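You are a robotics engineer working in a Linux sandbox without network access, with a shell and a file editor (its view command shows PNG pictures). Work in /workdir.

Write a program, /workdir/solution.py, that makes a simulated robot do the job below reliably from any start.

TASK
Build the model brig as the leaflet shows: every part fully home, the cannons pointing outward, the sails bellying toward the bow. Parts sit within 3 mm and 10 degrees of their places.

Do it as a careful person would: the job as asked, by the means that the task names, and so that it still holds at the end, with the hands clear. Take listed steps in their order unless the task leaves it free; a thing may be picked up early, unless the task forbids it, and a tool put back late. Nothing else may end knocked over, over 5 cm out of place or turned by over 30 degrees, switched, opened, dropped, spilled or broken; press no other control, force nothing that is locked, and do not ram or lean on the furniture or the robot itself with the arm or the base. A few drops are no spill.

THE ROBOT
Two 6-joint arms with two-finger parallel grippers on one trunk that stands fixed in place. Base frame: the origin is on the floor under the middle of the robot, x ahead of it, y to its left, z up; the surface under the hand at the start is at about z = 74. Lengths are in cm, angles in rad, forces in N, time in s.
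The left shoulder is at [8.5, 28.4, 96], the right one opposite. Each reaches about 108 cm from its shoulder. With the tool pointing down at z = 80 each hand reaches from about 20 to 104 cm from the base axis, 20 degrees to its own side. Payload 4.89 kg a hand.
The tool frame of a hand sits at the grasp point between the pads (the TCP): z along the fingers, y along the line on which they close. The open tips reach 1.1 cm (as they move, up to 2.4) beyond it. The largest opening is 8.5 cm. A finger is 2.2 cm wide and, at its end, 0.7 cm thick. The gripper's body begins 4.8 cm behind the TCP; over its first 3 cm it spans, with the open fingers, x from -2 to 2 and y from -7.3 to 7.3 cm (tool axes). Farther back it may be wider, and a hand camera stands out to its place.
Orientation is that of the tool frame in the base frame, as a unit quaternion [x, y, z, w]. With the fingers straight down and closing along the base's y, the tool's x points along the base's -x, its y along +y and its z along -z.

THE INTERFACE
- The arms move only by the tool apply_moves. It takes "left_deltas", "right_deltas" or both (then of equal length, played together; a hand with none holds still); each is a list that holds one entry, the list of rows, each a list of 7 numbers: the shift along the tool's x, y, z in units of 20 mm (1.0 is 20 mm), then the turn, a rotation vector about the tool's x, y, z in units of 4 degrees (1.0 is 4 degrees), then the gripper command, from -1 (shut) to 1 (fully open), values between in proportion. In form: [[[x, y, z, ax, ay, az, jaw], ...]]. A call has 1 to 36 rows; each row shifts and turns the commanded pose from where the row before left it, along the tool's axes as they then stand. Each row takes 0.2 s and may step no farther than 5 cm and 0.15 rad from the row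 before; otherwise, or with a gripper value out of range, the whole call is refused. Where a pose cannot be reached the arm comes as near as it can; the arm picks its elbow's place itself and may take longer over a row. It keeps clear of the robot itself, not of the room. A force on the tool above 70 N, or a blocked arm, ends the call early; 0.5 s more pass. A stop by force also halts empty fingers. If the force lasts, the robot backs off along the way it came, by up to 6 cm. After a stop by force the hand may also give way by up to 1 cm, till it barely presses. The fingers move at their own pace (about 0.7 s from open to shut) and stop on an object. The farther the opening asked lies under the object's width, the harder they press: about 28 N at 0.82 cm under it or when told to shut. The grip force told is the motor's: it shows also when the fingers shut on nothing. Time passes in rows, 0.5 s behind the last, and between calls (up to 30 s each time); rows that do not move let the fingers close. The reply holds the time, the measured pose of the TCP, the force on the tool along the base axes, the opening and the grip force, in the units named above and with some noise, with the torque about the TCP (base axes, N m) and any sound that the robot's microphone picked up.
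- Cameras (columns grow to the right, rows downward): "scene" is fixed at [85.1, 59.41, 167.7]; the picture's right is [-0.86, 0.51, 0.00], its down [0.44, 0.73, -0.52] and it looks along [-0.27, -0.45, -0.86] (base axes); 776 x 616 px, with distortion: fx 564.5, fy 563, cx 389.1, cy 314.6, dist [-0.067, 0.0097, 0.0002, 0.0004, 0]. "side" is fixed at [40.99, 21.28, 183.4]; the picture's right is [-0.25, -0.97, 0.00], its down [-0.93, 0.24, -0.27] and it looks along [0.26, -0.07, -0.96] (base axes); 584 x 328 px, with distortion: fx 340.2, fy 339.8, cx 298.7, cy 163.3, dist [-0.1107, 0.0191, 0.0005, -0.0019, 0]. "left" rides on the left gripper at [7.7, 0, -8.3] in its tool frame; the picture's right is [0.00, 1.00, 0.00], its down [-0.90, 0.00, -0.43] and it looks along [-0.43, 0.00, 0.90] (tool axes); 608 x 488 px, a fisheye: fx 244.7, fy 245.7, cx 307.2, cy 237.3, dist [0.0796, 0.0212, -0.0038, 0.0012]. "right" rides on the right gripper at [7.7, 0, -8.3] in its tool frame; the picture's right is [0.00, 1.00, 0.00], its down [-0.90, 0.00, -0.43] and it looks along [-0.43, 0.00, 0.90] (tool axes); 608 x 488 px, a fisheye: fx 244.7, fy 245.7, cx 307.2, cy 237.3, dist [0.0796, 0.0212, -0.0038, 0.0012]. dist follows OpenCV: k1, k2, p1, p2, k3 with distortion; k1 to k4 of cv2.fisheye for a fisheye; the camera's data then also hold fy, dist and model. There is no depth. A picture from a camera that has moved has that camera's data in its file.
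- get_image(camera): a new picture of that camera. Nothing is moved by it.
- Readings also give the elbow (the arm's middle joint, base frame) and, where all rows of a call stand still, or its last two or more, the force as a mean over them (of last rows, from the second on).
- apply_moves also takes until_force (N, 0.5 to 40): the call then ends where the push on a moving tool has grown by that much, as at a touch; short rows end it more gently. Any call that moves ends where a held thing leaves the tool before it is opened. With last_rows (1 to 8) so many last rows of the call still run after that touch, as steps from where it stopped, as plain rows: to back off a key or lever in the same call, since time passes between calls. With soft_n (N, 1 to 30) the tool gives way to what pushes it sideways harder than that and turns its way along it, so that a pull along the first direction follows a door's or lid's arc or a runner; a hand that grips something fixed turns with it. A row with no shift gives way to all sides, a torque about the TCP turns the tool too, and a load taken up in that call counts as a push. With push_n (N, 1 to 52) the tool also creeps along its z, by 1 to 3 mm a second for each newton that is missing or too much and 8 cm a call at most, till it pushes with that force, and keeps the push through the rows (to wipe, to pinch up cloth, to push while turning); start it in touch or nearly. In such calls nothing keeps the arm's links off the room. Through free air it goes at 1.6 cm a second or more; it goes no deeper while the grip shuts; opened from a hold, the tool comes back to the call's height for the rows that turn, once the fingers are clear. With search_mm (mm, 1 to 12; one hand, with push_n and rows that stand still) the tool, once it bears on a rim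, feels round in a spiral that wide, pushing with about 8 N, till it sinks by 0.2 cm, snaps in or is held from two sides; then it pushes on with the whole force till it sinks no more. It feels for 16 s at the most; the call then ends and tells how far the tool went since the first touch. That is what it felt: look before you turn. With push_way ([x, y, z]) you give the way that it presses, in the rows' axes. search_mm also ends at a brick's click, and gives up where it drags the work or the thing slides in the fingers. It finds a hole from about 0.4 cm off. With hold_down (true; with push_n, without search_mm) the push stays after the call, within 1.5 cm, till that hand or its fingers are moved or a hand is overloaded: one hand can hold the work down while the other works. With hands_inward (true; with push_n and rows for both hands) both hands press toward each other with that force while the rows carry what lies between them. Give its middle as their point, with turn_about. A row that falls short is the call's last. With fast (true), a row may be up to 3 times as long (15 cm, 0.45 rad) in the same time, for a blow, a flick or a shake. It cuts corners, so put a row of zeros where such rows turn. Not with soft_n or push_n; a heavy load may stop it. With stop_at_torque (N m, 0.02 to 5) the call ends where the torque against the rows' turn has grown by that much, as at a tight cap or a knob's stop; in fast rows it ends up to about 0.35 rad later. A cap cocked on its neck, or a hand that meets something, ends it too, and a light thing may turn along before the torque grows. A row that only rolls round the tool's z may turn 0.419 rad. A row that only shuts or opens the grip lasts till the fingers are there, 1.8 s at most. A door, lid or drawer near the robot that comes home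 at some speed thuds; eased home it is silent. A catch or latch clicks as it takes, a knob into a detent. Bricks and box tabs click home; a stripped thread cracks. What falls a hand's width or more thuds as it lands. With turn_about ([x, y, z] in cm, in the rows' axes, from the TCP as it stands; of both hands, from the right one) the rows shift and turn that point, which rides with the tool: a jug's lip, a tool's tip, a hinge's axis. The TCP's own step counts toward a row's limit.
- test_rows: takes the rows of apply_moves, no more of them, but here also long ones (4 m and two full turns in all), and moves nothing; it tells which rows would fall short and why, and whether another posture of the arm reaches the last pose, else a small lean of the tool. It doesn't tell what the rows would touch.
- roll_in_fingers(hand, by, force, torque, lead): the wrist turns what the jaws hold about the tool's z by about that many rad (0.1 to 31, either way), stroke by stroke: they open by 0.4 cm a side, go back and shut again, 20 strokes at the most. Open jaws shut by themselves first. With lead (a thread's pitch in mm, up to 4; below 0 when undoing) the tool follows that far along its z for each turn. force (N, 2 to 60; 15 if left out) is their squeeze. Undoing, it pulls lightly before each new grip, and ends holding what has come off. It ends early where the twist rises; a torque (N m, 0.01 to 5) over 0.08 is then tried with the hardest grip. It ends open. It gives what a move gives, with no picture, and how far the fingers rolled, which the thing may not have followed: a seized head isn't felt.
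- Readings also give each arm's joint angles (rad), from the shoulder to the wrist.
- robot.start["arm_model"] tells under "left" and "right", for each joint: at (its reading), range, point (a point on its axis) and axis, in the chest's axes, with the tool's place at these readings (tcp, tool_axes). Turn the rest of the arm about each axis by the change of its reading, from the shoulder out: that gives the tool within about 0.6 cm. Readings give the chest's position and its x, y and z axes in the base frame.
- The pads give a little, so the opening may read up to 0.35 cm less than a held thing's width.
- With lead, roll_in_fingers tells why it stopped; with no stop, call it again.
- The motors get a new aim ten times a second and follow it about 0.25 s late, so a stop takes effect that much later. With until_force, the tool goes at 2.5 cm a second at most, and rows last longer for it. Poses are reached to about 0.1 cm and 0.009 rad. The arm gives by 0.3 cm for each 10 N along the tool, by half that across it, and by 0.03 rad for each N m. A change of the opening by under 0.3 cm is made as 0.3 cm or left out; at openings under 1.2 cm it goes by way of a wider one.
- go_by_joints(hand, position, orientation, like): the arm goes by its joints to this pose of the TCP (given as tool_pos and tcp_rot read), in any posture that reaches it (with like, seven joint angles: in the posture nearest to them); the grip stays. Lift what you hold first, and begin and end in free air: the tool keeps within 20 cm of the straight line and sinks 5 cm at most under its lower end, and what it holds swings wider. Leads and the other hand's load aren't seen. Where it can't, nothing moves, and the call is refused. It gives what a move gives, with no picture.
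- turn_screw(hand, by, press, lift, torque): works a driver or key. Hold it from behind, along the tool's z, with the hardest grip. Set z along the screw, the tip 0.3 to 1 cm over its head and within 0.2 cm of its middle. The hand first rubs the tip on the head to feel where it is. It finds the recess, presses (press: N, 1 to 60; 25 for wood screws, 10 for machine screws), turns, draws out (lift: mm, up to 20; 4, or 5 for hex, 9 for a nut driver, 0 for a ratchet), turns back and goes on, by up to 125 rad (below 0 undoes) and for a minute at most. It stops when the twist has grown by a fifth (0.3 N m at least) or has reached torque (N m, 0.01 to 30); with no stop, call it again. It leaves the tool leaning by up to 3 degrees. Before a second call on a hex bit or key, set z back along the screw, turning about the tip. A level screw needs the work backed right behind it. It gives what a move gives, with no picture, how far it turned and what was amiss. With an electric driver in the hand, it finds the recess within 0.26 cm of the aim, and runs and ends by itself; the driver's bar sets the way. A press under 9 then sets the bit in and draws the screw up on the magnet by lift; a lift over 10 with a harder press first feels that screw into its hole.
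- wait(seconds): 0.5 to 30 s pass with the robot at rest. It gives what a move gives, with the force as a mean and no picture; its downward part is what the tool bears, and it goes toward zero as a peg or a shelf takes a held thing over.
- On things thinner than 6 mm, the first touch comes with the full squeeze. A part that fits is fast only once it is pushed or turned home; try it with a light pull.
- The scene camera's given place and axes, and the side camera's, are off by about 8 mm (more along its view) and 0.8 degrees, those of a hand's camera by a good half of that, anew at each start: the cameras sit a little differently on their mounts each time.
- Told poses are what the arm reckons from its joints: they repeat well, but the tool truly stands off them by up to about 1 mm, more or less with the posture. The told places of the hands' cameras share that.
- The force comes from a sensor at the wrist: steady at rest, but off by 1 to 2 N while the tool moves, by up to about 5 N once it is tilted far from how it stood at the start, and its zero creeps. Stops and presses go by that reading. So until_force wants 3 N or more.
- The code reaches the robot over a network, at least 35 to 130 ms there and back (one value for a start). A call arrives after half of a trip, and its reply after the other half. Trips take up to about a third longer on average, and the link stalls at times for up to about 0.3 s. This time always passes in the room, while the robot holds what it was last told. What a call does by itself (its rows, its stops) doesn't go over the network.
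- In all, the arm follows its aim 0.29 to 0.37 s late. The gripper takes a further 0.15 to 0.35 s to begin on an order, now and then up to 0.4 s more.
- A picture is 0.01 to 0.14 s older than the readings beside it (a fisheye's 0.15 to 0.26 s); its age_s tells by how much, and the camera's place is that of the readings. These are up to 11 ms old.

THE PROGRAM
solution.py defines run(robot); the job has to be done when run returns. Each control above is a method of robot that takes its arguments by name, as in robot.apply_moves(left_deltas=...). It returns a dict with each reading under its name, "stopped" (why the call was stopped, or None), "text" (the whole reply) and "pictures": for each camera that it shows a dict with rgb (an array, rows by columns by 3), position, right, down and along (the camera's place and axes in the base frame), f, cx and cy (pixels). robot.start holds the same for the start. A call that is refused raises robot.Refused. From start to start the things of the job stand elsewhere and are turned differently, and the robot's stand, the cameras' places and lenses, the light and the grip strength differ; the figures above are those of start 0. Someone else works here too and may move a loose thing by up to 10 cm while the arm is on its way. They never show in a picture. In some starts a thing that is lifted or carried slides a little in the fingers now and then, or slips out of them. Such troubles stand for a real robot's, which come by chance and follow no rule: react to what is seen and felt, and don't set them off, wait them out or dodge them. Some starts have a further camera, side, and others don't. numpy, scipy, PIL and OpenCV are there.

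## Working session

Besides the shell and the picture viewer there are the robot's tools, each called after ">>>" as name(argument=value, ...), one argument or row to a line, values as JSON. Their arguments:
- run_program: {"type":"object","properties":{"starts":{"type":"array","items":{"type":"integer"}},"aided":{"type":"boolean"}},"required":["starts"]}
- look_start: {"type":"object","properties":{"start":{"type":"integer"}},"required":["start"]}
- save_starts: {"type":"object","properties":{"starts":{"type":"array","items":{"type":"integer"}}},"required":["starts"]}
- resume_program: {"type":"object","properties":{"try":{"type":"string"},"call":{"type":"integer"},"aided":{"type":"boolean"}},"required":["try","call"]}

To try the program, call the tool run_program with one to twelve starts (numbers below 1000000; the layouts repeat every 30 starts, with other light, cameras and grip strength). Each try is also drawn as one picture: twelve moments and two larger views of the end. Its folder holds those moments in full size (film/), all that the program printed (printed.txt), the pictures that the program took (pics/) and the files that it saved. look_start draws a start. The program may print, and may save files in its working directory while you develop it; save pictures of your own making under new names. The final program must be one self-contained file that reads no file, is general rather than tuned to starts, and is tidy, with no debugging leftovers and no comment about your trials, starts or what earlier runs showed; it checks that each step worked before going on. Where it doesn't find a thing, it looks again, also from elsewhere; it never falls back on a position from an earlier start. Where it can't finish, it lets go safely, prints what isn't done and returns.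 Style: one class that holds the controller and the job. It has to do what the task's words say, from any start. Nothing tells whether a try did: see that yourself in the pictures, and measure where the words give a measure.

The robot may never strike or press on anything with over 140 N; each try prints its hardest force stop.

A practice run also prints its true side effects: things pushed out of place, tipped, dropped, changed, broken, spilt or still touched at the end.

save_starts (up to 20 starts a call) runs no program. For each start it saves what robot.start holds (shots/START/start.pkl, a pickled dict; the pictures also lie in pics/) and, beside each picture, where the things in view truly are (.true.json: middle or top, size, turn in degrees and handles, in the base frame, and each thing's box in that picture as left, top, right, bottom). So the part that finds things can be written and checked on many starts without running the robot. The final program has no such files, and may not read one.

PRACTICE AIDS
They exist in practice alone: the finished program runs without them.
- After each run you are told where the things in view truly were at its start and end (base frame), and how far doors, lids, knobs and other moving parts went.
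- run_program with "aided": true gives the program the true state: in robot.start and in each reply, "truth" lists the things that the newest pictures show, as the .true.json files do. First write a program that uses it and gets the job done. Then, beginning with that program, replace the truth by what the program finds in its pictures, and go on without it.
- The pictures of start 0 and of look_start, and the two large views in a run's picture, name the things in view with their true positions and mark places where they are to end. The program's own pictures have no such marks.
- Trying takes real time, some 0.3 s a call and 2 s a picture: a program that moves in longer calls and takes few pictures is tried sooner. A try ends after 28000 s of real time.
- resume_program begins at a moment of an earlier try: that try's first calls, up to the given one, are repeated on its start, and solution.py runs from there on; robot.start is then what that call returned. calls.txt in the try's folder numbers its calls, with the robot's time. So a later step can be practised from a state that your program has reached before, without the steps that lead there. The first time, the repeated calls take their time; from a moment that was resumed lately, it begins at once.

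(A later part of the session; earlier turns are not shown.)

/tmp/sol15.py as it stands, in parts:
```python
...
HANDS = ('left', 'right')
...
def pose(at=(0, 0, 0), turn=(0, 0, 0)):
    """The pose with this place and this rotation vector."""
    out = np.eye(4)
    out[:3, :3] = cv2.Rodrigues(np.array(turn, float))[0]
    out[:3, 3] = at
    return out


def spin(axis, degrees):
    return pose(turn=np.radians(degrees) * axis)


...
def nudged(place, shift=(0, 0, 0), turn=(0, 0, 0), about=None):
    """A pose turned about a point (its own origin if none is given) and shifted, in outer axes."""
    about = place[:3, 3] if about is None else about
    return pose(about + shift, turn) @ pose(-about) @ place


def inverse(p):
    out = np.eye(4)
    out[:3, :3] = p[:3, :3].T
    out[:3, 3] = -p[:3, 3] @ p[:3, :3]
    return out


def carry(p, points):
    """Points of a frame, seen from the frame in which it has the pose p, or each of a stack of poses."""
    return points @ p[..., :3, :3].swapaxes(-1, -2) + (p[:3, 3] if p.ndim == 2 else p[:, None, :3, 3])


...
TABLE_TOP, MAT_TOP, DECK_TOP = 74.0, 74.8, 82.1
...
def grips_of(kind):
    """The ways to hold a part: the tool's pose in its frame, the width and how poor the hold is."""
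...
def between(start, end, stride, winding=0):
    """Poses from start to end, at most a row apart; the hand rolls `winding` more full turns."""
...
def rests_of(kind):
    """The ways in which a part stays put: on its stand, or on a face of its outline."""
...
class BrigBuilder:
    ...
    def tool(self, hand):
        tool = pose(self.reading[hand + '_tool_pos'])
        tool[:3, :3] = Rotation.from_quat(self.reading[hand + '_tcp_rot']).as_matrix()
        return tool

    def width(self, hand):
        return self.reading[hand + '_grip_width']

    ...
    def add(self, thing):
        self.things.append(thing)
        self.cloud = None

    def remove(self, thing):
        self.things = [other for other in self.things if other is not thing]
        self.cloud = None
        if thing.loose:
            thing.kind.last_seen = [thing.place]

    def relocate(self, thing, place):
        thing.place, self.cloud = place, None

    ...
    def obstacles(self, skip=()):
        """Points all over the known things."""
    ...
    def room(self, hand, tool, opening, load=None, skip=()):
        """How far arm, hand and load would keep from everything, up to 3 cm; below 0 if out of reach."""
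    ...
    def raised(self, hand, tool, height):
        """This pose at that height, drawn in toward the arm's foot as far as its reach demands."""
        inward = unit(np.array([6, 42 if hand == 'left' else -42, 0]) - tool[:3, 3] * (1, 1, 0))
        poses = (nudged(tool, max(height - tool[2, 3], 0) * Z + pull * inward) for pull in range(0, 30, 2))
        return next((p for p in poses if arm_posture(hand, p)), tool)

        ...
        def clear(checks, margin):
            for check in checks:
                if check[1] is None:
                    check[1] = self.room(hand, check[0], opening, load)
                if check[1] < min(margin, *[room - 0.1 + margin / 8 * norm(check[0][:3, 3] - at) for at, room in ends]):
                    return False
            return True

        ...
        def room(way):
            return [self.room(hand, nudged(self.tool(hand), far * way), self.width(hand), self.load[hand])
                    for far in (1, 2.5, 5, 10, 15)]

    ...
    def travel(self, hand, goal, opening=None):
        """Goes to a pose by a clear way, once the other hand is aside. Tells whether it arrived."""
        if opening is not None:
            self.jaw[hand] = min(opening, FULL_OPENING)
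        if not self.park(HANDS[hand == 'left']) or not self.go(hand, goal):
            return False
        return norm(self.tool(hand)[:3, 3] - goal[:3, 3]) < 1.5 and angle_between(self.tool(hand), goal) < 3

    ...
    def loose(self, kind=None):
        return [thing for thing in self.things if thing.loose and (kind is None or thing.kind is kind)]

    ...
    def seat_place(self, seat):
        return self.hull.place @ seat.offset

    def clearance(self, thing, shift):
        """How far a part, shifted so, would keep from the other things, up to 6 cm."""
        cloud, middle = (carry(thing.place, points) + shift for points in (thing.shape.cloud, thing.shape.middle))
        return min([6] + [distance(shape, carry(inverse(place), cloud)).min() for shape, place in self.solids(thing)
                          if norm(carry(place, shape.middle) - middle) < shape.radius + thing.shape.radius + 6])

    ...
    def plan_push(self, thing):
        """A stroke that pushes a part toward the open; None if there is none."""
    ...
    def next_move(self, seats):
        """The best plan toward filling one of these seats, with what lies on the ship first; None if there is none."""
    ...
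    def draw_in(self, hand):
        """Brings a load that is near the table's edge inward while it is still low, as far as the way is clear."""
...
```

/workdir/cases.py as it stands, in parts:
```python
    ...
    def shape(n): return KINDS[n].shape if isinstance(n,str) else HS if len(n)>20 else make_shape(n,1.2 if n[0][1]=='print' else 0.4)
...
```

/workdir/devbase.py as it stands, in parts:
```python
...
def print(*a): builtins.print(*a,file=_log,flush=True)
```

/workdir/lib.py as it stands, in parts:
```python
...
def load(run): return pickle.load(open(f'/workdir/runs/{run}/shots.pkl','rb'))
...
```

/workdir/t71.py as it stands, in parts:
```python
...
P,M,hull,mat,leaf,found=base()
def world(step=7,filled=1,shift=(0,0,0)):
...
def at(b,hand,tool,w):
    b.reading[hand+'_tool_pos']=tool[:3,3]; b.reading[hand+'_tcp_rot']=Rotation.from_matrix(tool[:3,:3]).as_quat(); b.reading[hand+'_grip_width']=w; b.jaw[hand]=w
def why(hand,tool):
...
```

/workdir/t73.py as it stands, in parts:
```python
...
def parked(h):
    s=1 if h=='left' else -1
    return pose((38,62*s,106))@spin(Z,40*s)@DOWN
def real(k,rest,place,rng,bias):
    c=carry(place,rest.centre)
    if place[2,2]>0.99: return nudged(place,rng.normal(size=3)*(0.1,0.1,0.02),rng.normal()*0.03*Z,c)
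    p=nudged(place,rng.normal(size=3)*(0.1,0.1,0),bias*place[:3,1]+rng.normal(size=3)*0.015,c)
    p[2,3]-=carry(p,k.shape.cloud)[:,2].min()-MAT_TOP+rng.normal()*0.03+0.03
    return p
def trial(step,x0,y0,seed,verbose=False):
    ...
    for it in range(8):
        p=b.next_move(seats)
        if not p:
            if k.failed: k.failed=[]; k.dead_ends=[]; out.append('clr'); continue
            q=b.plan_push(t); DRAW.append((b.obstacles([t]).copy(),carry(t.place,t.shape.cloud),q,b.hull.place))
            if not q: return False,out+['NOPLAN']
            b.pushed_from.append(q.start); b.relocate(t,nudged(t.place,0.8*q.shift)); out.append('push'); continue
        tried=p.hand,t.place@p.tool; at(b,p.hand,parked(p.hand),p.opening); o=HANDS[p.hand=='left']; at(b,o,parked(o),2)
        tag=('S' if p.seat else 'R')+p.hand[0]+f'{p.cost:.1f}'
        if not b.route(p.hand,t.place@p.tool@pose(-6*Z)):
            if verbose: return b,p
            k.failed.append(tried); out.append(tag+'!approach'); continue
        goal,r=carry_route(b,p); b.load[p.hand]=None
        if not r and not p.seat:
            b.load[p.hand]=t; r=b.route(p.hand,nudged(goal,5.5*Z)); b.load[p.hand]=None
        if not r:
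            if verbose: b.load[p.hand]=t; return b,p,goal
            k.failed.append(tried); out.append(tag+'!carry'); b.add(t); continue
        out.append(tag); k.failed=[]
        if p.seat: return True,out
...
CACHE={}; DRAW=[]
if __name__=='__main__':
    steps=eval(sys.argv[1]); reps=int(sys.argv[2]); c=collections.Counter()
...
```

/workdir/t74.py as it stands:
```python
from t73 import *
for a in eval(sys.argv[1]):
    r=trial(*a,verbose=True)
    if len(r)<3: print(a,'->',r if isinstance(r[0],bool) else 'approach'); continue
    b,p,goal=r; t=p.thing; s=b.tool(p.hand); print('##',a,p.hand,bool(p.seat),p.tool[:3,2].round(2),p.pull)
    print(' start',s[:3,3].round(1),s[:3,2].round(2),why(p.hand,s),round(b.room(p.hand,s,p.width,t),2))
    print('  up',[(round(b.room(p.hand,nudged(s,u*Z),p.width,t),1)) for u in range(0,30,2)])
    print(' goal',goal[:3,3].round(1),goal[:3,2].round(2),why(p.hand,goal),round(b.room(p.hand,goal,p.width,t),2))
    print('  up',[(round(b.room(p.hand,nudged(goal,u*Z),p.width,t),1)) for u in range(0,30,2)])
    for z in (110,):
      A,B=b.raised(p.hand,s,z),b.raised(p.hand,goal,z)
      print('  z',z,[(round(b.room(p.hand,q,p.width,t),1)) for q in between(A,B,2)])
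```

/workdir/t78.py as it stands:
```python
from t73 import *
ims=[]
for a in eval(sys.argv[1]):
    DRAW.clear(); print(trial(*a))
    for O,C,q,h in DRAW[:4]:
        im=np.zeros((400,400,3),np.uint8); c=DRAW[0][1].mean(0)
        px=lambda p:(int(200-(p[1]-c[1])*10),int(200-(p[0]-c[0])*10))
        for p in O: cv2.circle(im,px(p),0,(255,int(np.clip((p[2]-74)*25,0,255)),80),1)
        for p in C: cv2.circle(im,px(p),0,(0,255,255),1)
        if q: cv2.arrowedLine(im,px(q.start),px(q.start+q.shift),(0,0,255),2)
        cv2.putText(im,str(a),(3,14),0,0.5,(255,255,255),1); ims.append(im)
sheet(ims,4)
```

```bash
cd /workdir; cat > t79.py <<'E'
from t73 import *
b,p=trial(0,60,11.6,454,verbose=True)
t=p.thing; print(t.kind.name,t.place[:3,3].round(1),p.hand)
g=t.place@p.tool@pose(-6*Z); print(g.round(2),why(p.hand,g),b.room(p.hand,g,p.opening))
print([(round(b.room(p.hand,nudged(g,u*Z),p.opening),1)) for u in range(0,30,2)])
print([why(p.hand,nudged(g,u*Z)) for u in range(0,30,6)])
E
python3 t79.py & python3 t74.py "[(4,60,16.6,4469)]"; wait; python3 t78.py "[(4,60,11.6,4454),(4,65,-3.4,4444)]"; cat src/d_arm.py
```

```text
## (4, 60, 16.6, 4469) right False [1. 0. 0.] [0. 0. 0.]
 start [ 68.5 -10.1  81. ] [-0.01  0.02 -1.  ] True n 1.00 span 59.6 roll 0.60 out 1.00 wrist [ 69. -10. 105.] 3.0
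  up [3.0, np.float32(2.3), np.float32(0.5), np.float32(-0.1), np.float32(1.1), np.float32(2.9), 3.0, 3.0, 3.0, 3.0, 3.0, 3.0, 3.0, 3.0, 3.0]
 goal [37.3  3.6 79.2] [ 0.02 -0.   -1.  ] True n 1.00 span 44.0 roll -2.41 out 1.00 wrist [ 37.   4. 103.] 1.5
  up [np.float64(1.5), 3.0, 3.0, 3.0, 3.0, 3.0, 3.0, 3.0, 3.0, 3.0, 3.0, 3.0, 3.0, 3.0, 3.0]
  z 110 [3.0, 3.0, 3.0, 3.0, 3.0, 3.0, 3.0, 3.0, 3.0, 3.0, 3.0, 3.0, 3.0, 3.0, 3.0, -1.0, -1.0, 3.0, 3.0, 3.0, 3.0]
helm [41.6 -9.5 74.8] left
[[-0.89  0.46 -0.   41.58]
 [ 0.46  0.89 -0.   -9.46]
 [ 0.   -0.   -1.   84.06]
 [ 0.    0.    0.    1.  ]] True n 1.00 span 52.6 roll -0.27 out 1.00 wrist [ 42.  -9. 108.] 3.0
[3.0, 3.0, 3.0, 3.0, 3.0, 3.0, 3.0, 3.0, 3.0, 3.0, 3.0, 3.0, 3.0, 3.0, 3.0]
['True n 1.00 span 52.6 roll -0.27 out 1.00 wrist [ 42.  -9. 108.]', 'True n 1.00 span 54.3 roll -0.27 out 1.00 wrist [ 42.  -9. 114.]', 'True n 1.00 span 56.6 roll -0.27 out 1.00 wrist [ 42.  -9. 120.]', 'True n 1.00 span 59.4 roll -0.27 out 1.00 wrist [ 42.  -9. 126.]', 'True n 1.00 span 62.7 roll -0.27 out 1.00 wrist [ 42.  -9. 132.]']
(False, ['mast 60 11.6 s4454 rest0 [ 1. 27.]', 'push', 'push', 'push', 'NOPLAN'])
(False, ['mast 65 -3.4 s4444 rest0 [ 7. 12.]', 'NOPLAN'])
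# ------------------------------------------------------------------------------- the arms

CAMERA = np.array([7.7, 0, -8.3])
DOWN = np.diag([-1.0, 1, -1, 1])
FULL_OPENING = 8.5
GOOD_GRIP, POOR_GRIP = 2.6, 7.0


def tip_of(opening):
    """How far the fingertips reach beyond the TCP."""
    return np.sqrt(5.75 ** 2 - (opening / 2 - 0.57) ** 2) - 3.3


def hand_solid(opening):
    """Fingers, gripper, wrist, the camera and the casing opposite it, in the tool's frame."""
    return _hand_solid(round(float(np.clip(opening, 0, FULL_OPENING)), 1))


@functools.lru_cache(maxsize=None)
def _hand_solid(opening):
    y, z = opening / 2, tip_of(opening)
    pad = [(1.1, y, z), (1.1, y + 0.75, z), (1.1, y, z - 3.75), (1.1, y + 0.75, z - 3.75)]
    back = [(0.8, y + 0.75, z - 0.6), (0.8, y + 1.3, z - 2.2), (0.8, y + 1.4, z - 4), (0.8, y + 0.6, z - 4)]
    links = [(1.95, y + 0.5, z - 4.2), (1.95, y + 1.6, z - 3.7), (1.95, y + 3.2, z - 4.6), (1.95, y + 3.2, z - 5.7),
             (1.95, 0.6, -8), (1.95, 6.2 + y / 4, -7.5), (1.95, 5.5, -10.5)]
    fingers = [mirrored(piece, X) * (1, side, 1) for piece in (pad, back, links) for side in (1, -1)]
    body = np.vstack([box(4, 4, -4.8, -4.8), lathe([(-7.5, 3.9), (-14, 4.1)], sides=8)])
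    camera = np.vstack([box(4.2, 4.4, -11.5, -9.0, 8.4), box(2, 4.4, -7.9, -7.9, 9.0), box(2, 4, -13.5, -11, 3.5)])
    casing = np.vstack([box(3, 4, -13.3, -7.8, -4.6), box(1, 1.2, -17.5, -17.5, -4.7)])
    solid = make_solid(fingers + [body, lathe([(-14, 4.4), (-30, 4.8)], sides=8), camera, casing])
    solid.screen = make_solid(fingers + [body])
    return solid


def arm_posture(hand, tool):
    """The elbow, the wrist's two joints, the hand's roll and the reach to spare.

    None if the pose is out of reach or brings the wrist too near the trunk or the other, parked arm.
    """
    side = 1 if hand == 'right' else -1
    base, along = np.array([6.0, -42.0 * side, 96.0]), tool[:3, 2]
    wrist = tool[:3, 3] - 24.2 * along
    x, y, _ = wrist - base
    if np.hypot(x, y) < 25:
        return None
    azimuth = np.arctan2(y, x) - side * np.arcsin(13.4 / np.hypot(x, y))
    outward, left = np.array([np.cos(azimuth), np.sin(azimuth), 0]), np.array([-np.sin(azimuth), np.cos(azimuth), 0])
    link = np.cross(along, left)
    if norm(link) < 0.4:
        return None
    link = unit(link)
    bend = wrist - 10 * link - 13.4 * side * left
    span = norm(bend - base)
    roll = np.arctan2(tool[:3, 1] @ link, -tool[:3, 0] @ link)
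    if not 25 < span < 81.2 or abs(roll) > 2.98 or link @ outward < -0.3:
        return None
    joints = [bend, wrist - 10 * link, wrist]
    if any(x < 22 and z < 89.5 or np.hypot(x - 15, y - 31 * side) < 16 for x, y, z in joints):
        return None
    rise = np.arctan2(bend[2] - base[2], (bend - base) @ outward)
    rise += np.arccos((span ** 2 + 42.5 ** 2 - 39.2 ** 2) / (2 * 42.5 * span))
    elbow = base + 42.5 * (np.cos(rise) * outward + np.sin(rise) * Z)
    return Record(joints=np.array([elbow] + joints), roll=roll, spare=81.7 - span)


def grips_of(kind):
    """The ways to hold a part: the tool's pose in its frame, the width and how poor the hold is."""
    if kind.grips is None:
        tools, widths, costs = [], [], []
        for axis, width, middle, breadth, height, reluctance in kind.faces:
            a, b = np.meshgrid(*[np.linspace(-0.9, 0.9, 9)] * 2)
            up = X if axis[2] else Z
            patch = a.reshape(-1, 1) * breadth * np.cross(axis, up) + b.reshape(-1, 1) * height * up
            ample = min(4 * breadth * height, 2.2 * min(2 * breadth, 2.2))
            for tilt, sense in itertools.product(range(0, 360, 15), (1, -1)):
                frame = pose(middle)
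                frame[:3, :3] = spin(axis, tilt)[:3, :3] @ np.c_[np.cross(up, sense * axis), sense * axis, -up]
                x, _, z = (patch @ frame[:3, :3]).T
                for aside, reach in itertools.product((0, 0.25, -0.25, 0.5, -0.5, 0.9, -0.9),
                                                      (-0.4, -0.15, 0.1, 0.35, 0.6, 0.9, 1.2)):
                    area = np.mean((abs(x - aside) < 1.1) & (z < reach)) * 4 * breadth * height
                    if area > min(0.8, 0.7 * ample) and reach < z.max() + 0.45:
                        tools.append(frame @ pose((aside, 0, reach - tip_of(width))))
                        widths.append(width)
                        costs.append(reluctance + 1.2 * (1 - min(area / ample, 1)) + 0.4 * abs(aside) - 0.02 * reach)
        tips = [box(2.2, width + 1.5, tip_of(width), tip_of(width))[::2] for width in widths]
        kind.grips = Record(tools=np.array(tools), widths=np.array(widths), costs=np.array(costs), tips=np.array(tips),
                            fits={})
    return kind.grips


def grip_fits(kind, i):
    """Whether the fingers get to this grip without touching the rest of the part."""
    grips = kind.grips
    if i not in grips.fits:
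        cloud = carry(inverse(grips.tools[i]), kind.shape.cloud)
        solid = hand_solid(grips.widths[i] + 0.6)
        grips.fits[i] = all(distance(solid, cloud + back * Z).min() > 0.1 for back in (0, 1.5))
    return grips.fits[i]


def between(start, end, stride, winding=0):
    """Poses from start to end, at most a row apart; the hand rolls `winding` more full turns."""
    tilt = swing(start[:3, 2], end[:3, 2])
    rest = inverse(tilt @ start) @ end
    roll, tilt = np.arctan2(rest[1, 0], rest[0, 0]) + 2 * np.pi * winding, turn_of(tilt)
    shift = end[:3, 3] - start[:3, 3]
    count = int(max(norm(shift) / stride, np.hypot(roll, norm(tilt)) / 0.14)) + 1
    return [nudged(start, t * shift, t * tilt) @ pose(turn=t * roll * Z) for t in np.arange(1, count + 1) / count]


def aiming(target, away, yaw, tilt):
    """The tool's pose that has its camera look at a target from so far, leaning by `tilt` degrees."""
    tool = spin(Z, yaw) @ DOWN @ spin(Y, -tilt)
    return pose(target - carry(tool, CAMERA + away * Z)) @ tool
```

```bash
cd /workdir; cat src/a_geom.py; cat >> t79.py <<'E'
s=b.tool(p.hand); print(s.round(2), why(p.hand,s), b.room(p.hand,s,p.opening))
for z in (87,95,103,111,119,123):
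    A,B=b.raised(p.hand,s,z),b.raised(p.hand,g,z)
    print('  z',z,[float(round(b.room(p.hand,q,p.opening),1)) for q in between(A,B,2)])
E
python3 t79.py | tail -12
```

```text
"""Builds the model brig of the leaflet with a two-armed robot.

Every part has a shape model. The hand cameras find the parts by fitting these models to their
pictures, a planner picks the hand and the grip that suit both the part and its seat, and the
part is eased into the seat by touch. Lengths are in cm, poses are 4 x 4 matrices.
"""
import contextlib
import functools
import itertools
from types import SimpleNamespace as Record

import cv2
import numpy as np
from scipy.spatial import ConvexHull, KDTree
from scipy.spatial.transform import Rotation

cv2.setNumThreads(1)
X, Y, Z = np.eye(3)
HANDS = ('left', 'right')


# ---------------------------------------------------------------------------------- poses

def norm(v):
    return np.sqrt((v * v).sum(-1))


def unit(v):
    return v / (norm(v)[..., None] + 1e-12)


def pose(at=(0, 0, 0), turn=(0, 0, 0)):
    """The pose with this place and this rotation vector."""
    out = np.eye(4)
    out[:3, :3] = cv2.Rodrigues(np.array(turn, float))[0]
    out[:3, 3] = at
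    return out


def spin(axis, degrees):
    return pose(turn=np.radians(degrees) * axis)


def swing(start, end):
    """The smallest rotation that takes one direction to another."""
    axis = np.cross(start, end)
    angle = np.arctan2(norm(axis), start @ end)
    return pose(turn=angle * unit(axis if norm(axis) > 1e-9 else np.cross(start, (0.6, 0.8, 0))))


def nudged(place, shift=(0, 0, 0), turn=(0, 0, 0), about=None):
    """A pose turned about a point (its own origin if none is given) and shifted, in outer axes."""
    about = place[:3, 3] if about is None else about
    return pose(about + shift, turn) @ pose(-about) @ place


def inverse(p):
    out = np.eye(4)
    out[:3, :3] = p[:3, :3].T
    out[:3, 3] = -p[:3, 3] @ p[:3, :3]
    return out


def carry(p, points):
    """Points of a frame, seen from the frame in which it has the pose p, or each of a stack of poses."""
    return points @ p[..., :3, :3].swapaxes(-1, -2) + (p[:3, 3] if p.ndim == 2 else p[:, None, :3, 3])


def turn_of(p):
    return Rotation.from_matrix(p[:3, :3]).as_rotvec()


def angle_between(a, b):
    """The angle between two poses, in degrees."""
    return np.degrees(np.arccos(np.clip(((a[:3, :3] * b[:3, :3]).sum() - 1) / 2, -1, 1)))


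[3.0, 3.0, 3.0, 3.0, 3.0, 3.0, 3.0, 3.0, 3.0, 3.0, 3.0, 3.0, 3.0, 3.0, 3.0]
['True n 1.00 span 52.6 roll -0.27 out 1.00 wrist [ 42.  -9. 108.]', 'True n 1.00 span 54.3 roll -0.27 out 1.00 wrist [ 42.  -9. 114.]', 'True n 1.00 span 56.6 roll -0.27 out 1.00 wrist [ 42.  -9. 120.]', 'True n 1.00 span 59.4 roll -0.27 out 1.00 wrist [ 42.  -9. 126.]', 'True n 1.00 span 62.7 roll -0.27 out 1.00 wrist [ 42.  -9. 132.]']
[[ -0.77  -0.64   0.    38.  ]
 [ -0.64   0.77   0.    62.  ]
 [ -0.     0.    -1.   106.  ]
 [  0.     0.     0.     1.  ]] True n 1.00 span 42.5 roll 0.22 out 1.00 wrist [ 38.  62. 130.] 3.0
  z 87 [3.0, 3.0, 3.0, 3.0, 3.0, 3.0, 3.0, 3.0, 3.0, 3.0, 3.0, 3.0, 3.0, 3.0, 3.0, 3.0, 3.0, 3.0, 3.0, 3.0, 3.0, 3.0, 3.0, 3.0, 3.0, 3.0, 3.0, 3.0, 3.0, 3.0, 3.0, 3.0, 3.0, 3.0, 3.0, 3.0, 3.0, 3.0]
  z 95 [3.0, 3.0, 3.0, 3.0, 3.0, 3.0, 3.0, 3.0, 3.0, 3.0, 3.0, 3.0, 3.0, 3.0, 3.0, 3.0, 3.0, 3.0, 3.0, 3.0, 3.0, 3.0, 3.0, 3.0, 3.0, 3.0, 3.0, 3.0, 3.0, 3.0, 3.0, 3.0, 3.0, 3.0, 3.0, 3.0, 3.0]
  z 103 [3.0, 3.0, 3.0, 3.0, 3.0, 3.0, 3.0, 3.0, 3.0, 3.0, 3.0, 3.0, 3.0, 3.0, 3.0, 3.0, 3.0, 3.0, 3.0, 3.0, 3.0, 3.0, 3.0, 3.0, 3.0, 3.0, 3.0, 3.0, 3.0, 3.0, 3.0, 3.0, 3.0, 3.0, 3.0, 3.0]
  z 111 [3.0, 3.0, 3.0, 3.0, 3.0, 3.0, 3.0, 3.0, 3.0, 3.0, 3.0, 3.0, 3.0, 3.0, 3.0, 3.0, 3.0, 3.0, 3.0, 3.0, 3.0, 3.0, 3.0, 3.0, 3.0, 3.0, 3.0, 3.0, 3.0, 3.0, 3.0, 3.0, 3.0, 3.0, 3.0, 3.0]
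  z 119 [3.0, 3.0, 3.0, 3.0, 3.0, 3.0, 3.0, 3.0, 3.0, 3.0, 3.0, 3.0, 3.0, 3.0, 3.0, 3.0, 3.0, 3.0, 3.0, 3.0, 3.0, 3.0, 3.0, 3.0, 3.0, 3.0, 3.0, 3.0, 3.0, 3.0, 3.0, 3.0, 3.0, 3.0, 3.0, 3.0]
  z 123 [3.0, 3.0, 3.0, 3.0, 3.0, 3.0, 3.0, 3.0, 3.0, 3.0, 3.0, 3.0, 3.0, 3.0, 3.0, 3.0, 3.0, 3.0, 3.0, 3.0, 3.0, 3.0, 3.0, 3.0, 3.0, 3.0, 3.0, 3.0, 3.0, 3.0, 3.0, 3.0, 3.0, 3.0, 3.0, 3.0]
```

View /workdir/o.png

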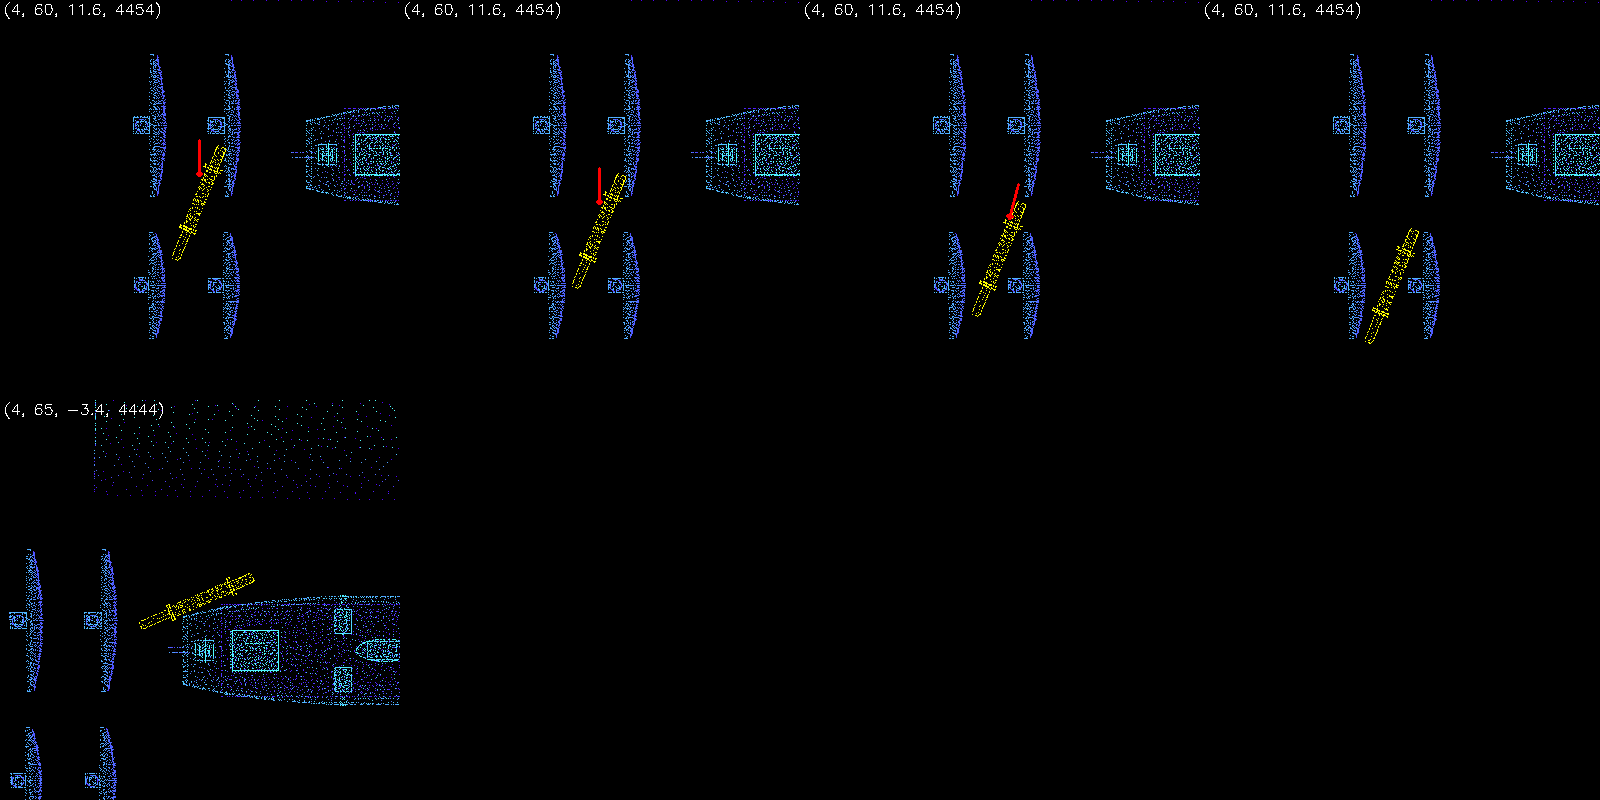

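```bash
cd /workdir; cat > t80.py <<'E'
from t73 import *
import t73
def trial2(step,x0,y0,seed,xr,yr):
    rng=np.random.default_rng(seed)
    n=(4,1,1,1,2,2,2,2,2)[step]
    filled=1 if step in (5,7) else rng.integers(n)
    b=world(step,filled,(x0-hull[0,3],y0-hull[1,3],0)); k=b.steps[step][0].kind; seats=b.steps[step][filled:]
    k.grips,k.rests=CACHE.get(k.name,(None,None)); 
    if k.rests:
        for r in k.rests: r.kind=k
    rests=[r for r in rests_of(k) if not r.stand]; grips_of(k); CACHE[k.name]=k.grips,k.rests
    bias=np.radians(rng.uniform(-3.5,3.5))*(step in (5,7))
    b.follow=lambda h,ps,**o: at(b,h,ps[-1],b.width(h) if b.load[h] else b.jaw[h]) or True
    for h in HANDS: at(b,h,parked(h),2)
    def put(place):
        rest=max(rests,key=lambda r:max(r.place[2,:3]@v[:3,:3]@place[2,:3] for v in k.variants))
        t=Record(kind=k,shape=k.shape,place=real(k,rest,place,rng,bias),loose=True,rest=rest,upright=place[2,2]>0.99,sure=True); b.add(t); return t
    while 1:
        rest=rests[rng.integers(len(rests))]
        t=put(pose((x0+rng.uniform(*xr),y0+rng.uniform(*yr),MAT_TOP))@spin(Z,rng.uniform(0,360))@rest.place)
        if b.clearance(t,0)>0.3: break
        b.remove(t)
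    out=[f'{k.name} {(step,x0,y0,seed)} rest{[r is rest for r in rests].index(True)} {(t.place-b.hull.place)[:2,3].round()}']
    for it in range(10):
        p=b.next_move(seats)
        if not p:
            if k.failed: k.failed=[]; k.dead_ends=[]; out.append('clr'); continue
            q=b.plan_push(t); DRAW.append((b.obstacles([t]).copy(),carry(t.place,t.shape.cloud),q,b.hull.place))
            if not q: return False,out+['NOPLAN']
            b.pushed_from.append(q.start); b.relocate(t,nudged(t.place,0.8*q.shift)); out.append('push'); continue
        if p.thing is not t:
            b.relocate(p.thing,p.goal); out.append('clear'); continue
        h=p.hand; tried=h,t.place@p.tool
        tag=('S' if p.seat else 'R')+h[0]+f'{p.cost:.1f}'
        if not b.travel(h,t.place@p.tool@pose(-6*Z),p.opening):
            k.failed.append(tried); out.append(tag+'!approach'); continue
        t.grip=inverse(p.tool); t.width=p.width; b.load[h]=t; b.remove(t)
        at(b,h,nudged(t.place@p.tool,max(k.depth+0.8,2)*Z+p.pull),p.width); b.draw_in(h)
        hover=k.depth+(2.3 if t.shape.corners[:,2].max()>5 else 1.6)
        goals=[b.seat_place(p.seat)@pose(hover*Z)@p.variant@p.tool] if p.seat else [nudged(p.goal,u*Z)@p.tool for u in (1.5,7)]
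        ok=any(b.travel(h,g) for g in goals); b.load[h]=None
        if not ok:
            DRAW.append((b.obstacles([t]).copy(),carry(t.place,t.shape.cloud),None,b.hull.place))
            at(b,h,t.place@p.tool@pose(-6*Z),p.opening)
            k.failed.append(tried); out.append(tag+'!carry'); b.add(t); continue
        out.append(tag); k.failed=[]
        if p.seat: return True,out
        at(b,h,p.goal@p.tool@pose(-6*Z),p.release); t=put(p.goal)
    return False,out
if __name__=='__main__':
    c=collections.Counter()
    for step,xr,yr,reps in eval(sys.argv[1]):
        for i,(x0,y0,rep) in enumerate(itertools.product((60,65,70,75,80),(-3.4,1.6,6.6,11.6,16.6),reps)):
            DRAW.clear(); ok,out=trial2(step,x0,y0,1000*step+int(x0*7+y0*3)+10000*rep,xr,yr); c[step,ok]+=1
            if not ok or len(out)>4 or '!' in ''.join(out): print('ok  ' if ok else 'FAIL',*out,flush=True)
    print(c,time.process_time())
E
cat sA.txt | tail -12
(timeout 570 python3 t80.py "[(4,(-6,10),(-34,-14),[0])]" > sA.txt 2>&1 &) ; timeout 570 python3 t80.py "[(4,(-10,12),(-25,8),[1])]" > sB.txt 2>&1; sleep 5; cat sA.txt sB.txt
```

```text
ok   cannon 60 -3.4 s409 rest1 [-19.  29.] Rl2.8 Rr5.2 Sr0.6
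FAIL cannon 60 11.6 s454 rest3 [-20. -16.] Rl0.1!approach Rl0.1!approach Rl0.1!approach Rl0.1!approach Rl0.1!approach Rl0.1!approach Rl0.1!approach Rl0.1!approach
ok   cannon 60 16.6 s469 rest3 [-14. -25.] Rl3.9 Rl4.5 Sl0.6
ok   cannon 65 -3.4 s444 rest2 [  4. -28.] push Rr4.0 Rr4.6 Sl0.6
ok   cannon 65 1.6 s459 rest5 [-17.  29.] push Rl3.0 Sr2.6
ok   cannon 65 6.6 s474 rest2 [-12.   3.] Rr4.0 Rr4.8 Sl0.6
ok   cannon 65 11.6 s489 rest1 [ -5. -20.] Rl3.6 Rl4.8 Sl0.6
ok   cannon 70 -3.4 s479 rest1 [ -5. -28.] Rr3.3 Rl5.1 Sr0.6
ok   cannon 70 11.6 s524 rest0 [ -9. -21.] Rr2.8 Rl5.1 Sl0.6
ok   mast (4, 80, 1.6, 4564) rest0 [  2. -24.] push push Rr1.9 Sr1.9
Counter({(4, True): 25}) 126.168248488
ok   mast (4, 65, 11.6, 14489) rest0 [  9. -10.] push push push Rl0.9 Sl2.3
Counter({(4, True): 25}) 186.739732177
```

```bash
cd /workdir; (timeout 570 python3 t80.py "[(1,(-20,8),(-22,22),[0]),(2,(-20,8),(-22,22),[0])]" > sA.txt 2>&1 &) ; timeout 570 python3 t80.py "[(3,(-20,8),(-22,24),[0])]" > sB.txt 2>&1; sleep 5; cat sA.txt sB.txt
```

```text
FAIL boat (1, 60, -3.4, 1409) rest1 [-16.  -4.] push push push push push push push push push push
FAIL boat (1, 60, 11.6, 1454) rest1 [-12.   8.] push push push push push push push push push push
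ok   helm (3, 75, 1.6, 3529) rest0 [ 6. -7.] push push push push Rl5.3 Sl0.4
Counter({(3, True): 25}) 374.335568012
```

```bash
cd /workdir; cat src/c_kit.py; grep -n "def rests_of" -A32 src/*.py
```

```text
# -------------------------------------------------------------------------------- the kit

TABLE_TOP, MAT_TOP, DECK_TOP = 74.0, 74.8, 82.1
MAT_HALF, TABLE_LIP, EDGE_BERTH = np.array([17.0, 44.0]), 2.2, 9.0

# The deck's pockets in the hull's frame (x to the bow): middle and size.
POCKETS = {'helm': [(-16.80, 0, 1.86, 2.06)], 'deck house': [(-11.70, 0, 4.65, 4.06)],
           'boat': [(1.33, 0, 3.64, 1.85)], 'mast': [(10.09, 0, 0.98, 0.98), (-6.72, 0, 0.98, 0.98)],
           'cannon': [(x, y, 1.64, 2.44) for x in (5.58, -2.91) for y in (2.9, -2.9)]}
GUNWALE = np.array([(-18.9, 3.3), (-14.6, 4.25), (-9.7, 4.85), (-4.9, 5.2), (0, 5.28), (4.9, 5.2),
                    (9.7, 4.72), (14.6, 3.5), (17.5, 1.95), (19.8, 0.3)])


def hull_pieces():
    def ring(z, length=1.0, beam=1.0):
        return mirrored(np.c_[GUNWALE * (length, beam), np.full(len(GUNWALE), z)], Y)
    pieces = [(np.vstack([ring(0, 0.99, 0.97), ring(-0.1)]), 'tan'),
              (np.vstack([ring(-0.1, 1.005, 1.03), ring(-2.5, 0.98, 1.03), ring(-6, 0.8, 0.6)]), 'black'),
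              (box(30.2, 9.2, -7.3, -6.1), 'black'), (box(2.4, 0.5, -5.5, -1.5, -19.2), 'black'),
              (lathe([(0, 0.85), (1.4, 0.8)], (14.4, 0, 0), sides=8), 'brown'),
              (lathe([(0, 0.36), (10.2, 0.25)], (16.3, 0, 0.8), unit(np.array([4, 0, 1])), 6), 'brown')]
    outer, inner = ring(0), ring(0, 0.975, 0.92)
    order = [*range(len(GUNWALE)), *range(2 * len(GUNWALE) - 1, len(GUNWALE) - 1, -1)]
    for pair in zip(order, np.roll(order, 1)):
        foot = np.vstack([outer[list(pair)], inner[list(pair)]])
        pieces.append((np.vstack([foot, foot + 0.7 * Z]), 'brown'))
    return pieces + [(box(sx, sy, -0.05, 0.004, x, y), 'brown') for row in POCKETS.values() for x, y, sx, sy in row]


def leaflet_pieces():
    return [(mirrored([(0, 21.2, 0), (14.8, 21.2, 26), (22, 21.2, 0)], Y), 'print')]


def cannon_pieces():
    barrel = lathe([(-1.35, 0.05), (-1.23, 0.3), (-0.94, 0.42), (2.6, 0.29)], (0, 0, 1.98), Y, 12)
    wheels = [(lathe([(-0.84, 0.4), (0.84, 0.4)], (0, y, 0.9), X, 10), 'black') for y in (-0.7, 0.7)]
    return [(box(1.6, 2.4, 0, 1.6), 'red'), (barrel, 'brass')] + wheels


def boat_pieces():
    def oval(profile, length, beam):
        return lathe(profile, sides=24) * (length, beam, 1)
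    return [(box(3.6, 1.8, 0, 1.15), 'brown'), (oval([(1.15, 0.55), (1.6, 0.98), (2.37, 1)], 2.96, 1.11), 'white'),
            (oval([(2.27, 1), (2.38, 1)], 2.68, 0.9), 'black')] + \
           [(box(0.5, 1.7, 2.3, 2.42, x), 'tan') for x in (-1.3, 0, 1.3)]


def house_pieces():
    roof = np.vstack([box(5.0, 4.2, 3.0, 3.24), box(4.72, 3.92, 3.4, 3.4)])
    return [(box(4.6, 4.0, 0, 3.0), 'white'), (roof, 'blue'), (box(1.78, 1.38, 3.4, 3.75), 'brown'),
            (box(4.64, 1.0, 0.78, 2.6), 'brown')] + \
           [(box(0.71, 4.04, 1.7, 2.48, x), 'black') for x in (-1.29, 0, 1.29)]


def helm_pieces():
    wheel = [(lathe([(-x, radius), (x, radius)], (0, 0, 2.6), X, sides), 'wheel')
             for x, radius, sides in ((0.13, 1.22, 16), (0.55, 0.13, 8))]
    posts = [(box(0.39, 1.05, 1.0, 3.07, x), 'brown') for x in (-0.705, 0.705)]
    return [(box(1.8, 2.0, 0, 1.0), 'brown')] + wheel + posts


def mast_pieces():
    bands = [(lathe([(z - 0.09, 0.62), (z + 0.09, 0.62)], sides=12), 'black') for z in (3.9, 5.9, 7.7)]
    return [(peg(0.92, 2.2, 0, -0.2), 'black'), (lathe([(2.2, 0.93), (2.5, 0.93)]), 'black'),
            (lathe([(2.5, 0.61), (8.8, 0.58)], sides=12), 'tan'), (box(1.65, 1.65, 8.8, 9.05), 'white'),
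            (peg(0.8, 9.05, 12.2, 0.2), 'white')] + bands


def topmast_pieces():
    return [(lathe([(0, 1.7), (0.4, 1.7)], sides=24), 'black'), (box(1.6, 1.6, 0.4, 1.6), 'white'),
            (box(1.57, 1.57, 1.6, 2.0), 'black'), (lathe([(2.0, 0.46), (6.27, 0.45)], sides=12), 'tan'),
            (box(1.35, 1.35, 6.27, 6.5), 'white'), (peg(0.6, 6.5, 9.5, 0.3), 'white')]


def sail_pieces(collar, span, drop):
    ahead = collar / 2 + 0.25
    yard = lathe([(-span, 0.2), (0, 0.31), (span, 0.2)], (ahead, 0, 0.88), Y, 10)
    u, v = np.meshgrid(np.linspace(-1, 1, 7), np.linspace(0, 1, 5))
    net = np.dstack([ahead + 0.11 + 1.33 * np.sin(2.2 * v) * (1 - 0.63 * u * u), span * u * (0.889 + 0.093 * v),
                     0.62 - drop * v * (1 - 0.132 * v * (1 - u * u))])
    cloths = [(net[i:i + 3, j:j + 2].reshape(-1, 3), 'cloth') for i in (0, 2) for j in range(6)]
    return [(box(collar, collar, 0, 1.66), 'brown'), (yard, 'brown')] + cloths


def pennant_pieces():
    flag = np.vstack([box(0, 0.12, 2.66, 3.86, 0.15), box(0, 0.12, 3.18, 3.22, 3.27)])
    return [(box(1.4, 1.4, 0, 1.78), 'brown'), (lathe([(1.78, 0.14), (4.0, 0.14)], sides=8), 'tan'), (flag, 'red')]


def make_kind(name, pieces, symmetry, depth, faces, stand=None, eye_side=(0, 0, 0)):
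    """A kind of part.

    symmetry: in how many ways it fits its seat; depth: how far it slides in; faces: where to grip
    it (closing axis, width, middle, half breadth, half height, reluctance); stand: the pieces of what
    it is kept on and how high it sits there; eye_side: from where its seat shows past it.
    """
    return Record(name=name, shape=make_shape(pieces, 0.3), depth=depth, faces=faces, eye_side=np.array(eye_side),
                  variants=[spin(Z, 360 / symmetry * i) for i in range(symmetry)],
                  stand=stand and Record(shape=make_shape(stand[0], 0.4), place=pose(-stand[1] * Z)),
                  grips=None, rests=None, alike=[], failed=[], dead_ends=[], last_seen=[])


def make_kinds():
    def square(width, z, half_height, reluctance):
        return [(axis, width, (0, 0, z), width / 2, half_height, reluctance) for axis in (X, Y)]

    def pole(width, z, half_height):
        return [(unit(axis), width, (0, 0, z), 0.2, half_height, 1.5) for axis in (X, Y, X + Y, X - Y)]

    def sail(name, collar, span, drop):
        bore = collar - 0.84
        post = [(lathe([(0, 0.6), (5.22, 0.6)], sides=10), 'tan'), (box(bore, bore, 5.22, 7.03), 'tan')]
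        return make_kind(name, sail_pieces(collar, span, drop), 1, 3.1,
                         [(Y, collar, (0, 0, 0.83), collar / 2, 0.83, 0),
                          (Z, 1.66, (0, 0, 0.83), collar / 2, collar / 2, 2.7)], (post, 5.22), -X)

    sails = [sail('wide sail', 1.64, 7.1, 4.56), sail('narrow sail', 1.44, 5.3, 4.21)]
    for kind in sails:
        kind.alike = sails
    kinds = [make_kind('cannon', cannon_pieces(), 1, 0.5,
                       [(X, 1.6, (0, 0, 0.8), 1.2, 0.8, 0), (Y, 4.1, (0, 0.7, 1.98), 0.25, 0.25, 2.7),
                        (Z, 2.37, (0, 0, 1.19), 0.9, 0.3, 2.7)]),
             make_kind('boat', boat_pieces(), 2, 0.5,
                       [(Y, 2.2, (0, 0, 1.9), 0.9, 0.45, 0), (X, 5.9, (0, 0, 1.95), 0.25, 0.4, 2.7),
                        (Z, 2.4, (0, 0, 1.2), 0.8, 1.5, 2.7)]),
             make_kind('deck house', house_pieces(), 2, 0.5,
                       [(Y, 4.2, (0, 0, 2.6), 1.5, 0.65, 0), (X, 5.0, (0, 0, 2.6), 1.5, 0.65, 0.4),
                        (Z, 3.7, (0, 0, 1.85), 0.7, 0.9, 2.7)]),
             make_kind('helm', helm_pieces(), 2, 0.5,
                       [(X, 1.8, (0, 0, 2.0), 0.52, 1.05, 0), (Y, 2.9, (0, 0, 2.65), 0.2, 0.3, 2.7),
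                        (Z, 4.0, (0, 0, 2.0), 0.3, 0.3, 2.7)]),
             make_kind('mast', mast_pieces(), 4, 2.1, square(0.8, 10.5, 1.45, 0) + pole(1.2, 6.0, 1.5),
                       ([(box(3, 3, 0, 2.2), 'tan')], 0)),
             make_kind('topmast', topmast_pieces(), 4, 1.4,
                       square(0.6, 7.85, 1.35, 0) + square(1.6, 1.2, 0.8, 1) + pole(0.92, 4.1, 1.2)),
             make_kind('pennant', pennant_pieces(), 1, 1.35, square(1.4, 0.9, 0.88, 0))]
    return {kind.name: kind for kind in kinds + sails}


def make_seats(kinds):
    """The leaflet's steps, each a list of seats: for which kind, where on the hull, and on top of which seats."""
    def on_deck(name):
        return [Record(kind=kinds[name], under=[], part=None,
                       offset=pose((x, y, -kinds[name].depth)) @ spin(Z, 180 * (y < 0)))
                for x, y, _, _ in POCKETS[name]]

    def above(name, height, *steps):
        return [Record(kind=kinds[name], under=under, part=None, offset=nudged(under[0].offset, height * Z))
                for under in zip(*steps)]

    masts = on_deck('mast')
    wide_sails = above('wide sail', 9.08, masts)
    topmasts = above('topmast', 10.82, masts, wide_sails)
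    narrow_sails = above('narrow sail', 6.5, topmasts)
    return [on_deck('cannon'), on_deck('boat'), on_deck('deck house'), on_deck('helm'), masts, wide_sails, topmasts,
            narrow_sails, above('pennant', 8.16, topmasts, narrow_sails)]


def pieces_on(seats):
    """The pieces of the parts that go into these seats, in the hull's frame."""
    return [(carry(seat.offset, corners), paint) for seat in seats for corners, paint in seat.kind.shape.pieces]


src/h_parts.py:115:def rests_of(kind):
src/h_parts.py-116-    """The ways in which a part stays put: on its stand, or on a face of its outline."""
src/h_parts.py-117-    if kind.rests is None:
src/h_parts.py-118-        shape = kind.shape
src/h_parts.py-119-        centre = np.average([hull.points.mean(0) for hull in shape.hulls], 0, [hull.volume for hull in shape.hulls])
src/h_parts.py-120-        planes = ConvexHull(shape.corners).equations
src/h_parts.py-121-        heights = -(planes[:, :3] @ centre + planes[:, 3])
src/h_parts.py-122-        kind.rests, downs = [], []
src/h_parts.py-123-        for i in np.argsort(heights):
src/h_parts.py-124-            down = planes[i, :3]
src/h_parts.py-125-            steady = heights[i] < heights[planes[:, :3] @ down > 0.99].min() + 1e-3
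src/h_parts.py-126-            inside = (planes[:, :3] @ (centre + (heights[i] - 1e-3) * down) + planes[:, 3]).max() < 0
src/h_parts.py-127-            if steady and inside and heights[i] < 2 * heights.min() and not any(down @ other > 0.95 for other in downs):
src/h_parts.py-128-                downs += [variant[:3, :3] @ down for variant in kind.variants]
src/h_parts.py-129-                kind.rests.append(Record(kind=kind, shape=shape, centre=centre, stand=None,
src/h_parts.py-130-                                         place=pose(heights[i] * Z) @ swing(down, -Z) @ pose(-centre)))
src/h_parts.py-131-        if kind.stand:
src/h_parts.py-132-            foot, paint = kind.stand.shape.pieces[0]
src/h_parts.py-133-            both = shape.pieces + [(carry(kind.stand.place, foot), paint)]
src/h_parts.py-134-            kind.rests.append(Record(kind=kind, shape=make_shape(both, 0.3), centre=centre, stand=kind.stand,
src/h_parts.py-135-                                     place=pose(-centre * (1, 1, 0)) @ inverse(kind.stand.place)))
src/h_parts.py-136-        for rest in kind.rests:
src/h_parts.py-137-            rest.wide = norm(carry(rest.place, rest.shape.corners)[:, :2]).max()
src/h_parts.py-138-    return kind.rests
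src/h_parts.py-139-
src/h_parts.py-140-
src/h_parts.py-141-def dropped(rest, places, ground):
src/h_parts.py-142-    """These poses, raised or sunk till the shape touches the ground."""
src/h_parts.py-143-    points, places = carry(places, rest.stand.place[None, :3, 3] if rest.stand else rest.shape.cloud), places.copy()
src/h_parts.py-144-    places[:, 2, 3] -= (points[..., 2] - ground.height(points)).min(1)
src/h_parts.py-145-    return places
src/h_parts.py-146-
src/h_parts.py-147-
```

```bash
cd /workdir; cat > t81.py <<'E'
from t73 import *
# every rest of every kind in the open: is there a first move?
steps=eval(sys.argv[1])
for step in steps:
  for x0 in (60,70,80):
    b=world(step,0,(x0-hull[0,3],6.6-hull[1,3],0)); k=b.steps[step][0].kind
    for t in list(b.loose()):
        if not t.rest.stand: b.remove(t)
    for ri,rest in enumerate(r for r in rests_of(k) if not r.stand):
        res=[]
        for yaw in (10,55,100,145):
            t=Record(kind=k,shape=k.shape,place=pose((x0-17,3,MAT_TOP))@spin(Z,yaw)@rest.place,loose=True,rest=rest,upright=rest.place[2,2]>0.99,sure=True); b.add(t)
            k.dead_ends=[]; t0=time.process_time(); p=b.next_move(b.steps[step]); b.remove(t)
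            res.append((('S' if p.seat else 'R')+f'{p.cost:.1f} w{p.width}' if p else 'none')+f' {time.process_time()-t0:.0f}s')
        print(k.name,x0,ri,'up',rest.place[2,:3].round(2),res,flush=True)
E
timeout 570 python3 t81.py "[1]" > sA.txt & timeout 570 python3 t81.py "[2]" > sB.txt; wait; cat sA.txt sB.txt
```

```text
boat 60 0 up [ 0.   -0.99  0.12] ['R4.4 w5.9 1s', 'R4.6 w5.9 1s', 'R4.5 w5.9 1s', 'R4.4 w5.9 1s']
boat 60 1 up [-0. -0. -1.] ['none 15s', 'none 14s', 'none 15s', 'none 12s']
boat 60 2 up [0. 0. 1.FAIL boat (1, 65, 16.6, 1504) rest1 [-7. 19.] push push push push pboat 70 0 up [ 0.   -0.99  0.12] ['R4.4 w5.9 1s', 'R4.4 w5.9 1s', 'R4.4 w5.9 1s', 'R4.4 w5.9 1s']
boat 70 1 up [-0. -0. -1.] ['none 15s', 'none 15s', 'none 13s', 'none 12s']
boat 70 2 up [0. 0. 1.] ['S0.1 w2.2 0s', 'S0.1 w2.2 0s', 'S0.1 w2.2 0s', 'S0.1 w2.2 0s']
boat 80 0 up [ 0.   -0.99  0.12] ['R4.4 w5.9 1s', 'R4.4 w5.9 1s', 'R4.4 w5.9 1s', 'R4.4 w5.9 1s']
boat 80 1 up [-0. -0. -1.] ['none 9s', 'none 9s', 'none 9s', 'none 9s']
boat 80 2 up [0. 0. 1.] ['S0.2 w2.2 0s', 'S0.2 w2.2 0s', 'S0.2 w2.2 0s', 'S0.2 w2.2 0s']
deck house 60 0 up [0. 0. 1.] ['S0.4 w4.2 0s', 'S0.4 w4.2 0s', 'S0.4 w4.2 0s', 'S0.3 w4.2 0s']
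deck house 60 1 up [-0. -0. -1.] ['R2.6 w4.2 2s', 'R2.6 w4.2 2s', 'R2.6 w4.2 2s', 'R2.4 w4.2 2s']
deck house 60 2 up [ 0.   -1.    0.03] ['S2.3 w5.0 0s', 'S2.4 w5.0 0s', 'S2.4 w5.0 0s', 'S2.2 w5.0 0s']
deck house 60 3 up [-1.    0.    0.07] ['R0.2 w4.2 5s', 'S1.9 w4.2 0s', 'S1.8 w4.2 0s', 'S2.0 w4.2 0s']
deck house 70 0 up [0. 0. 1.] ['S0.4 w4.2 0s', 'S0.4 w4.2 0s', 'S0.4 w4.2 0s', 'S0.4 w4.2 0s']
deck house 70 1 up [-0. -0. -1.] ['R2.4 w4.2 2s', 'R2.4 w4.2 2s', 'R2.4 w4.2 2s', 'R2.4 w4.2 2s']
deck house 70 2 up [ 0.   -1.    0.03] ['S2.2 w5.0 0s', 'S2.2 w5.0 0s', 'S2.4 w5.0 0s', 'S2.2 w5.0 0s']
deck house 70 3 up [-1.    0.    0.07] ['R0.3 w4.2 5s', 'S2.0 w4.2 0s', 'S1.8 w4.2 0s', 'S1.8 w4.2 0s']
deck house 80 0 up [0. 0. 1.] ['S0.4 w4.2 0s', 'S0.4 w4.2 0s', 'S0.4 w4.2 0s', 'S0.4 w4.2 0s']
deck house 80 1 up [-0. -0. -1.] ['R2.5 w4.2 2s', 'R2.5 w4.2 2s', 'R2.4 w4.2 2s', 'R2.4 w4.2 1s']
deck house 80 2 up [ 0.   -1.    0.03] ['S2.2 w5.0 0s', 'S2.4 w5.0 0s', 'S2.4 w5.0 0s', 'S2.2 w5.0 0s']
deck house 80 3 up [-1.    0.    0.07] ['R0.3 w4.2 2s', 'S2.0 w4.2 0s', 'S1.8 w4.2 0s', 'S1.9 w4.2 0s']
```

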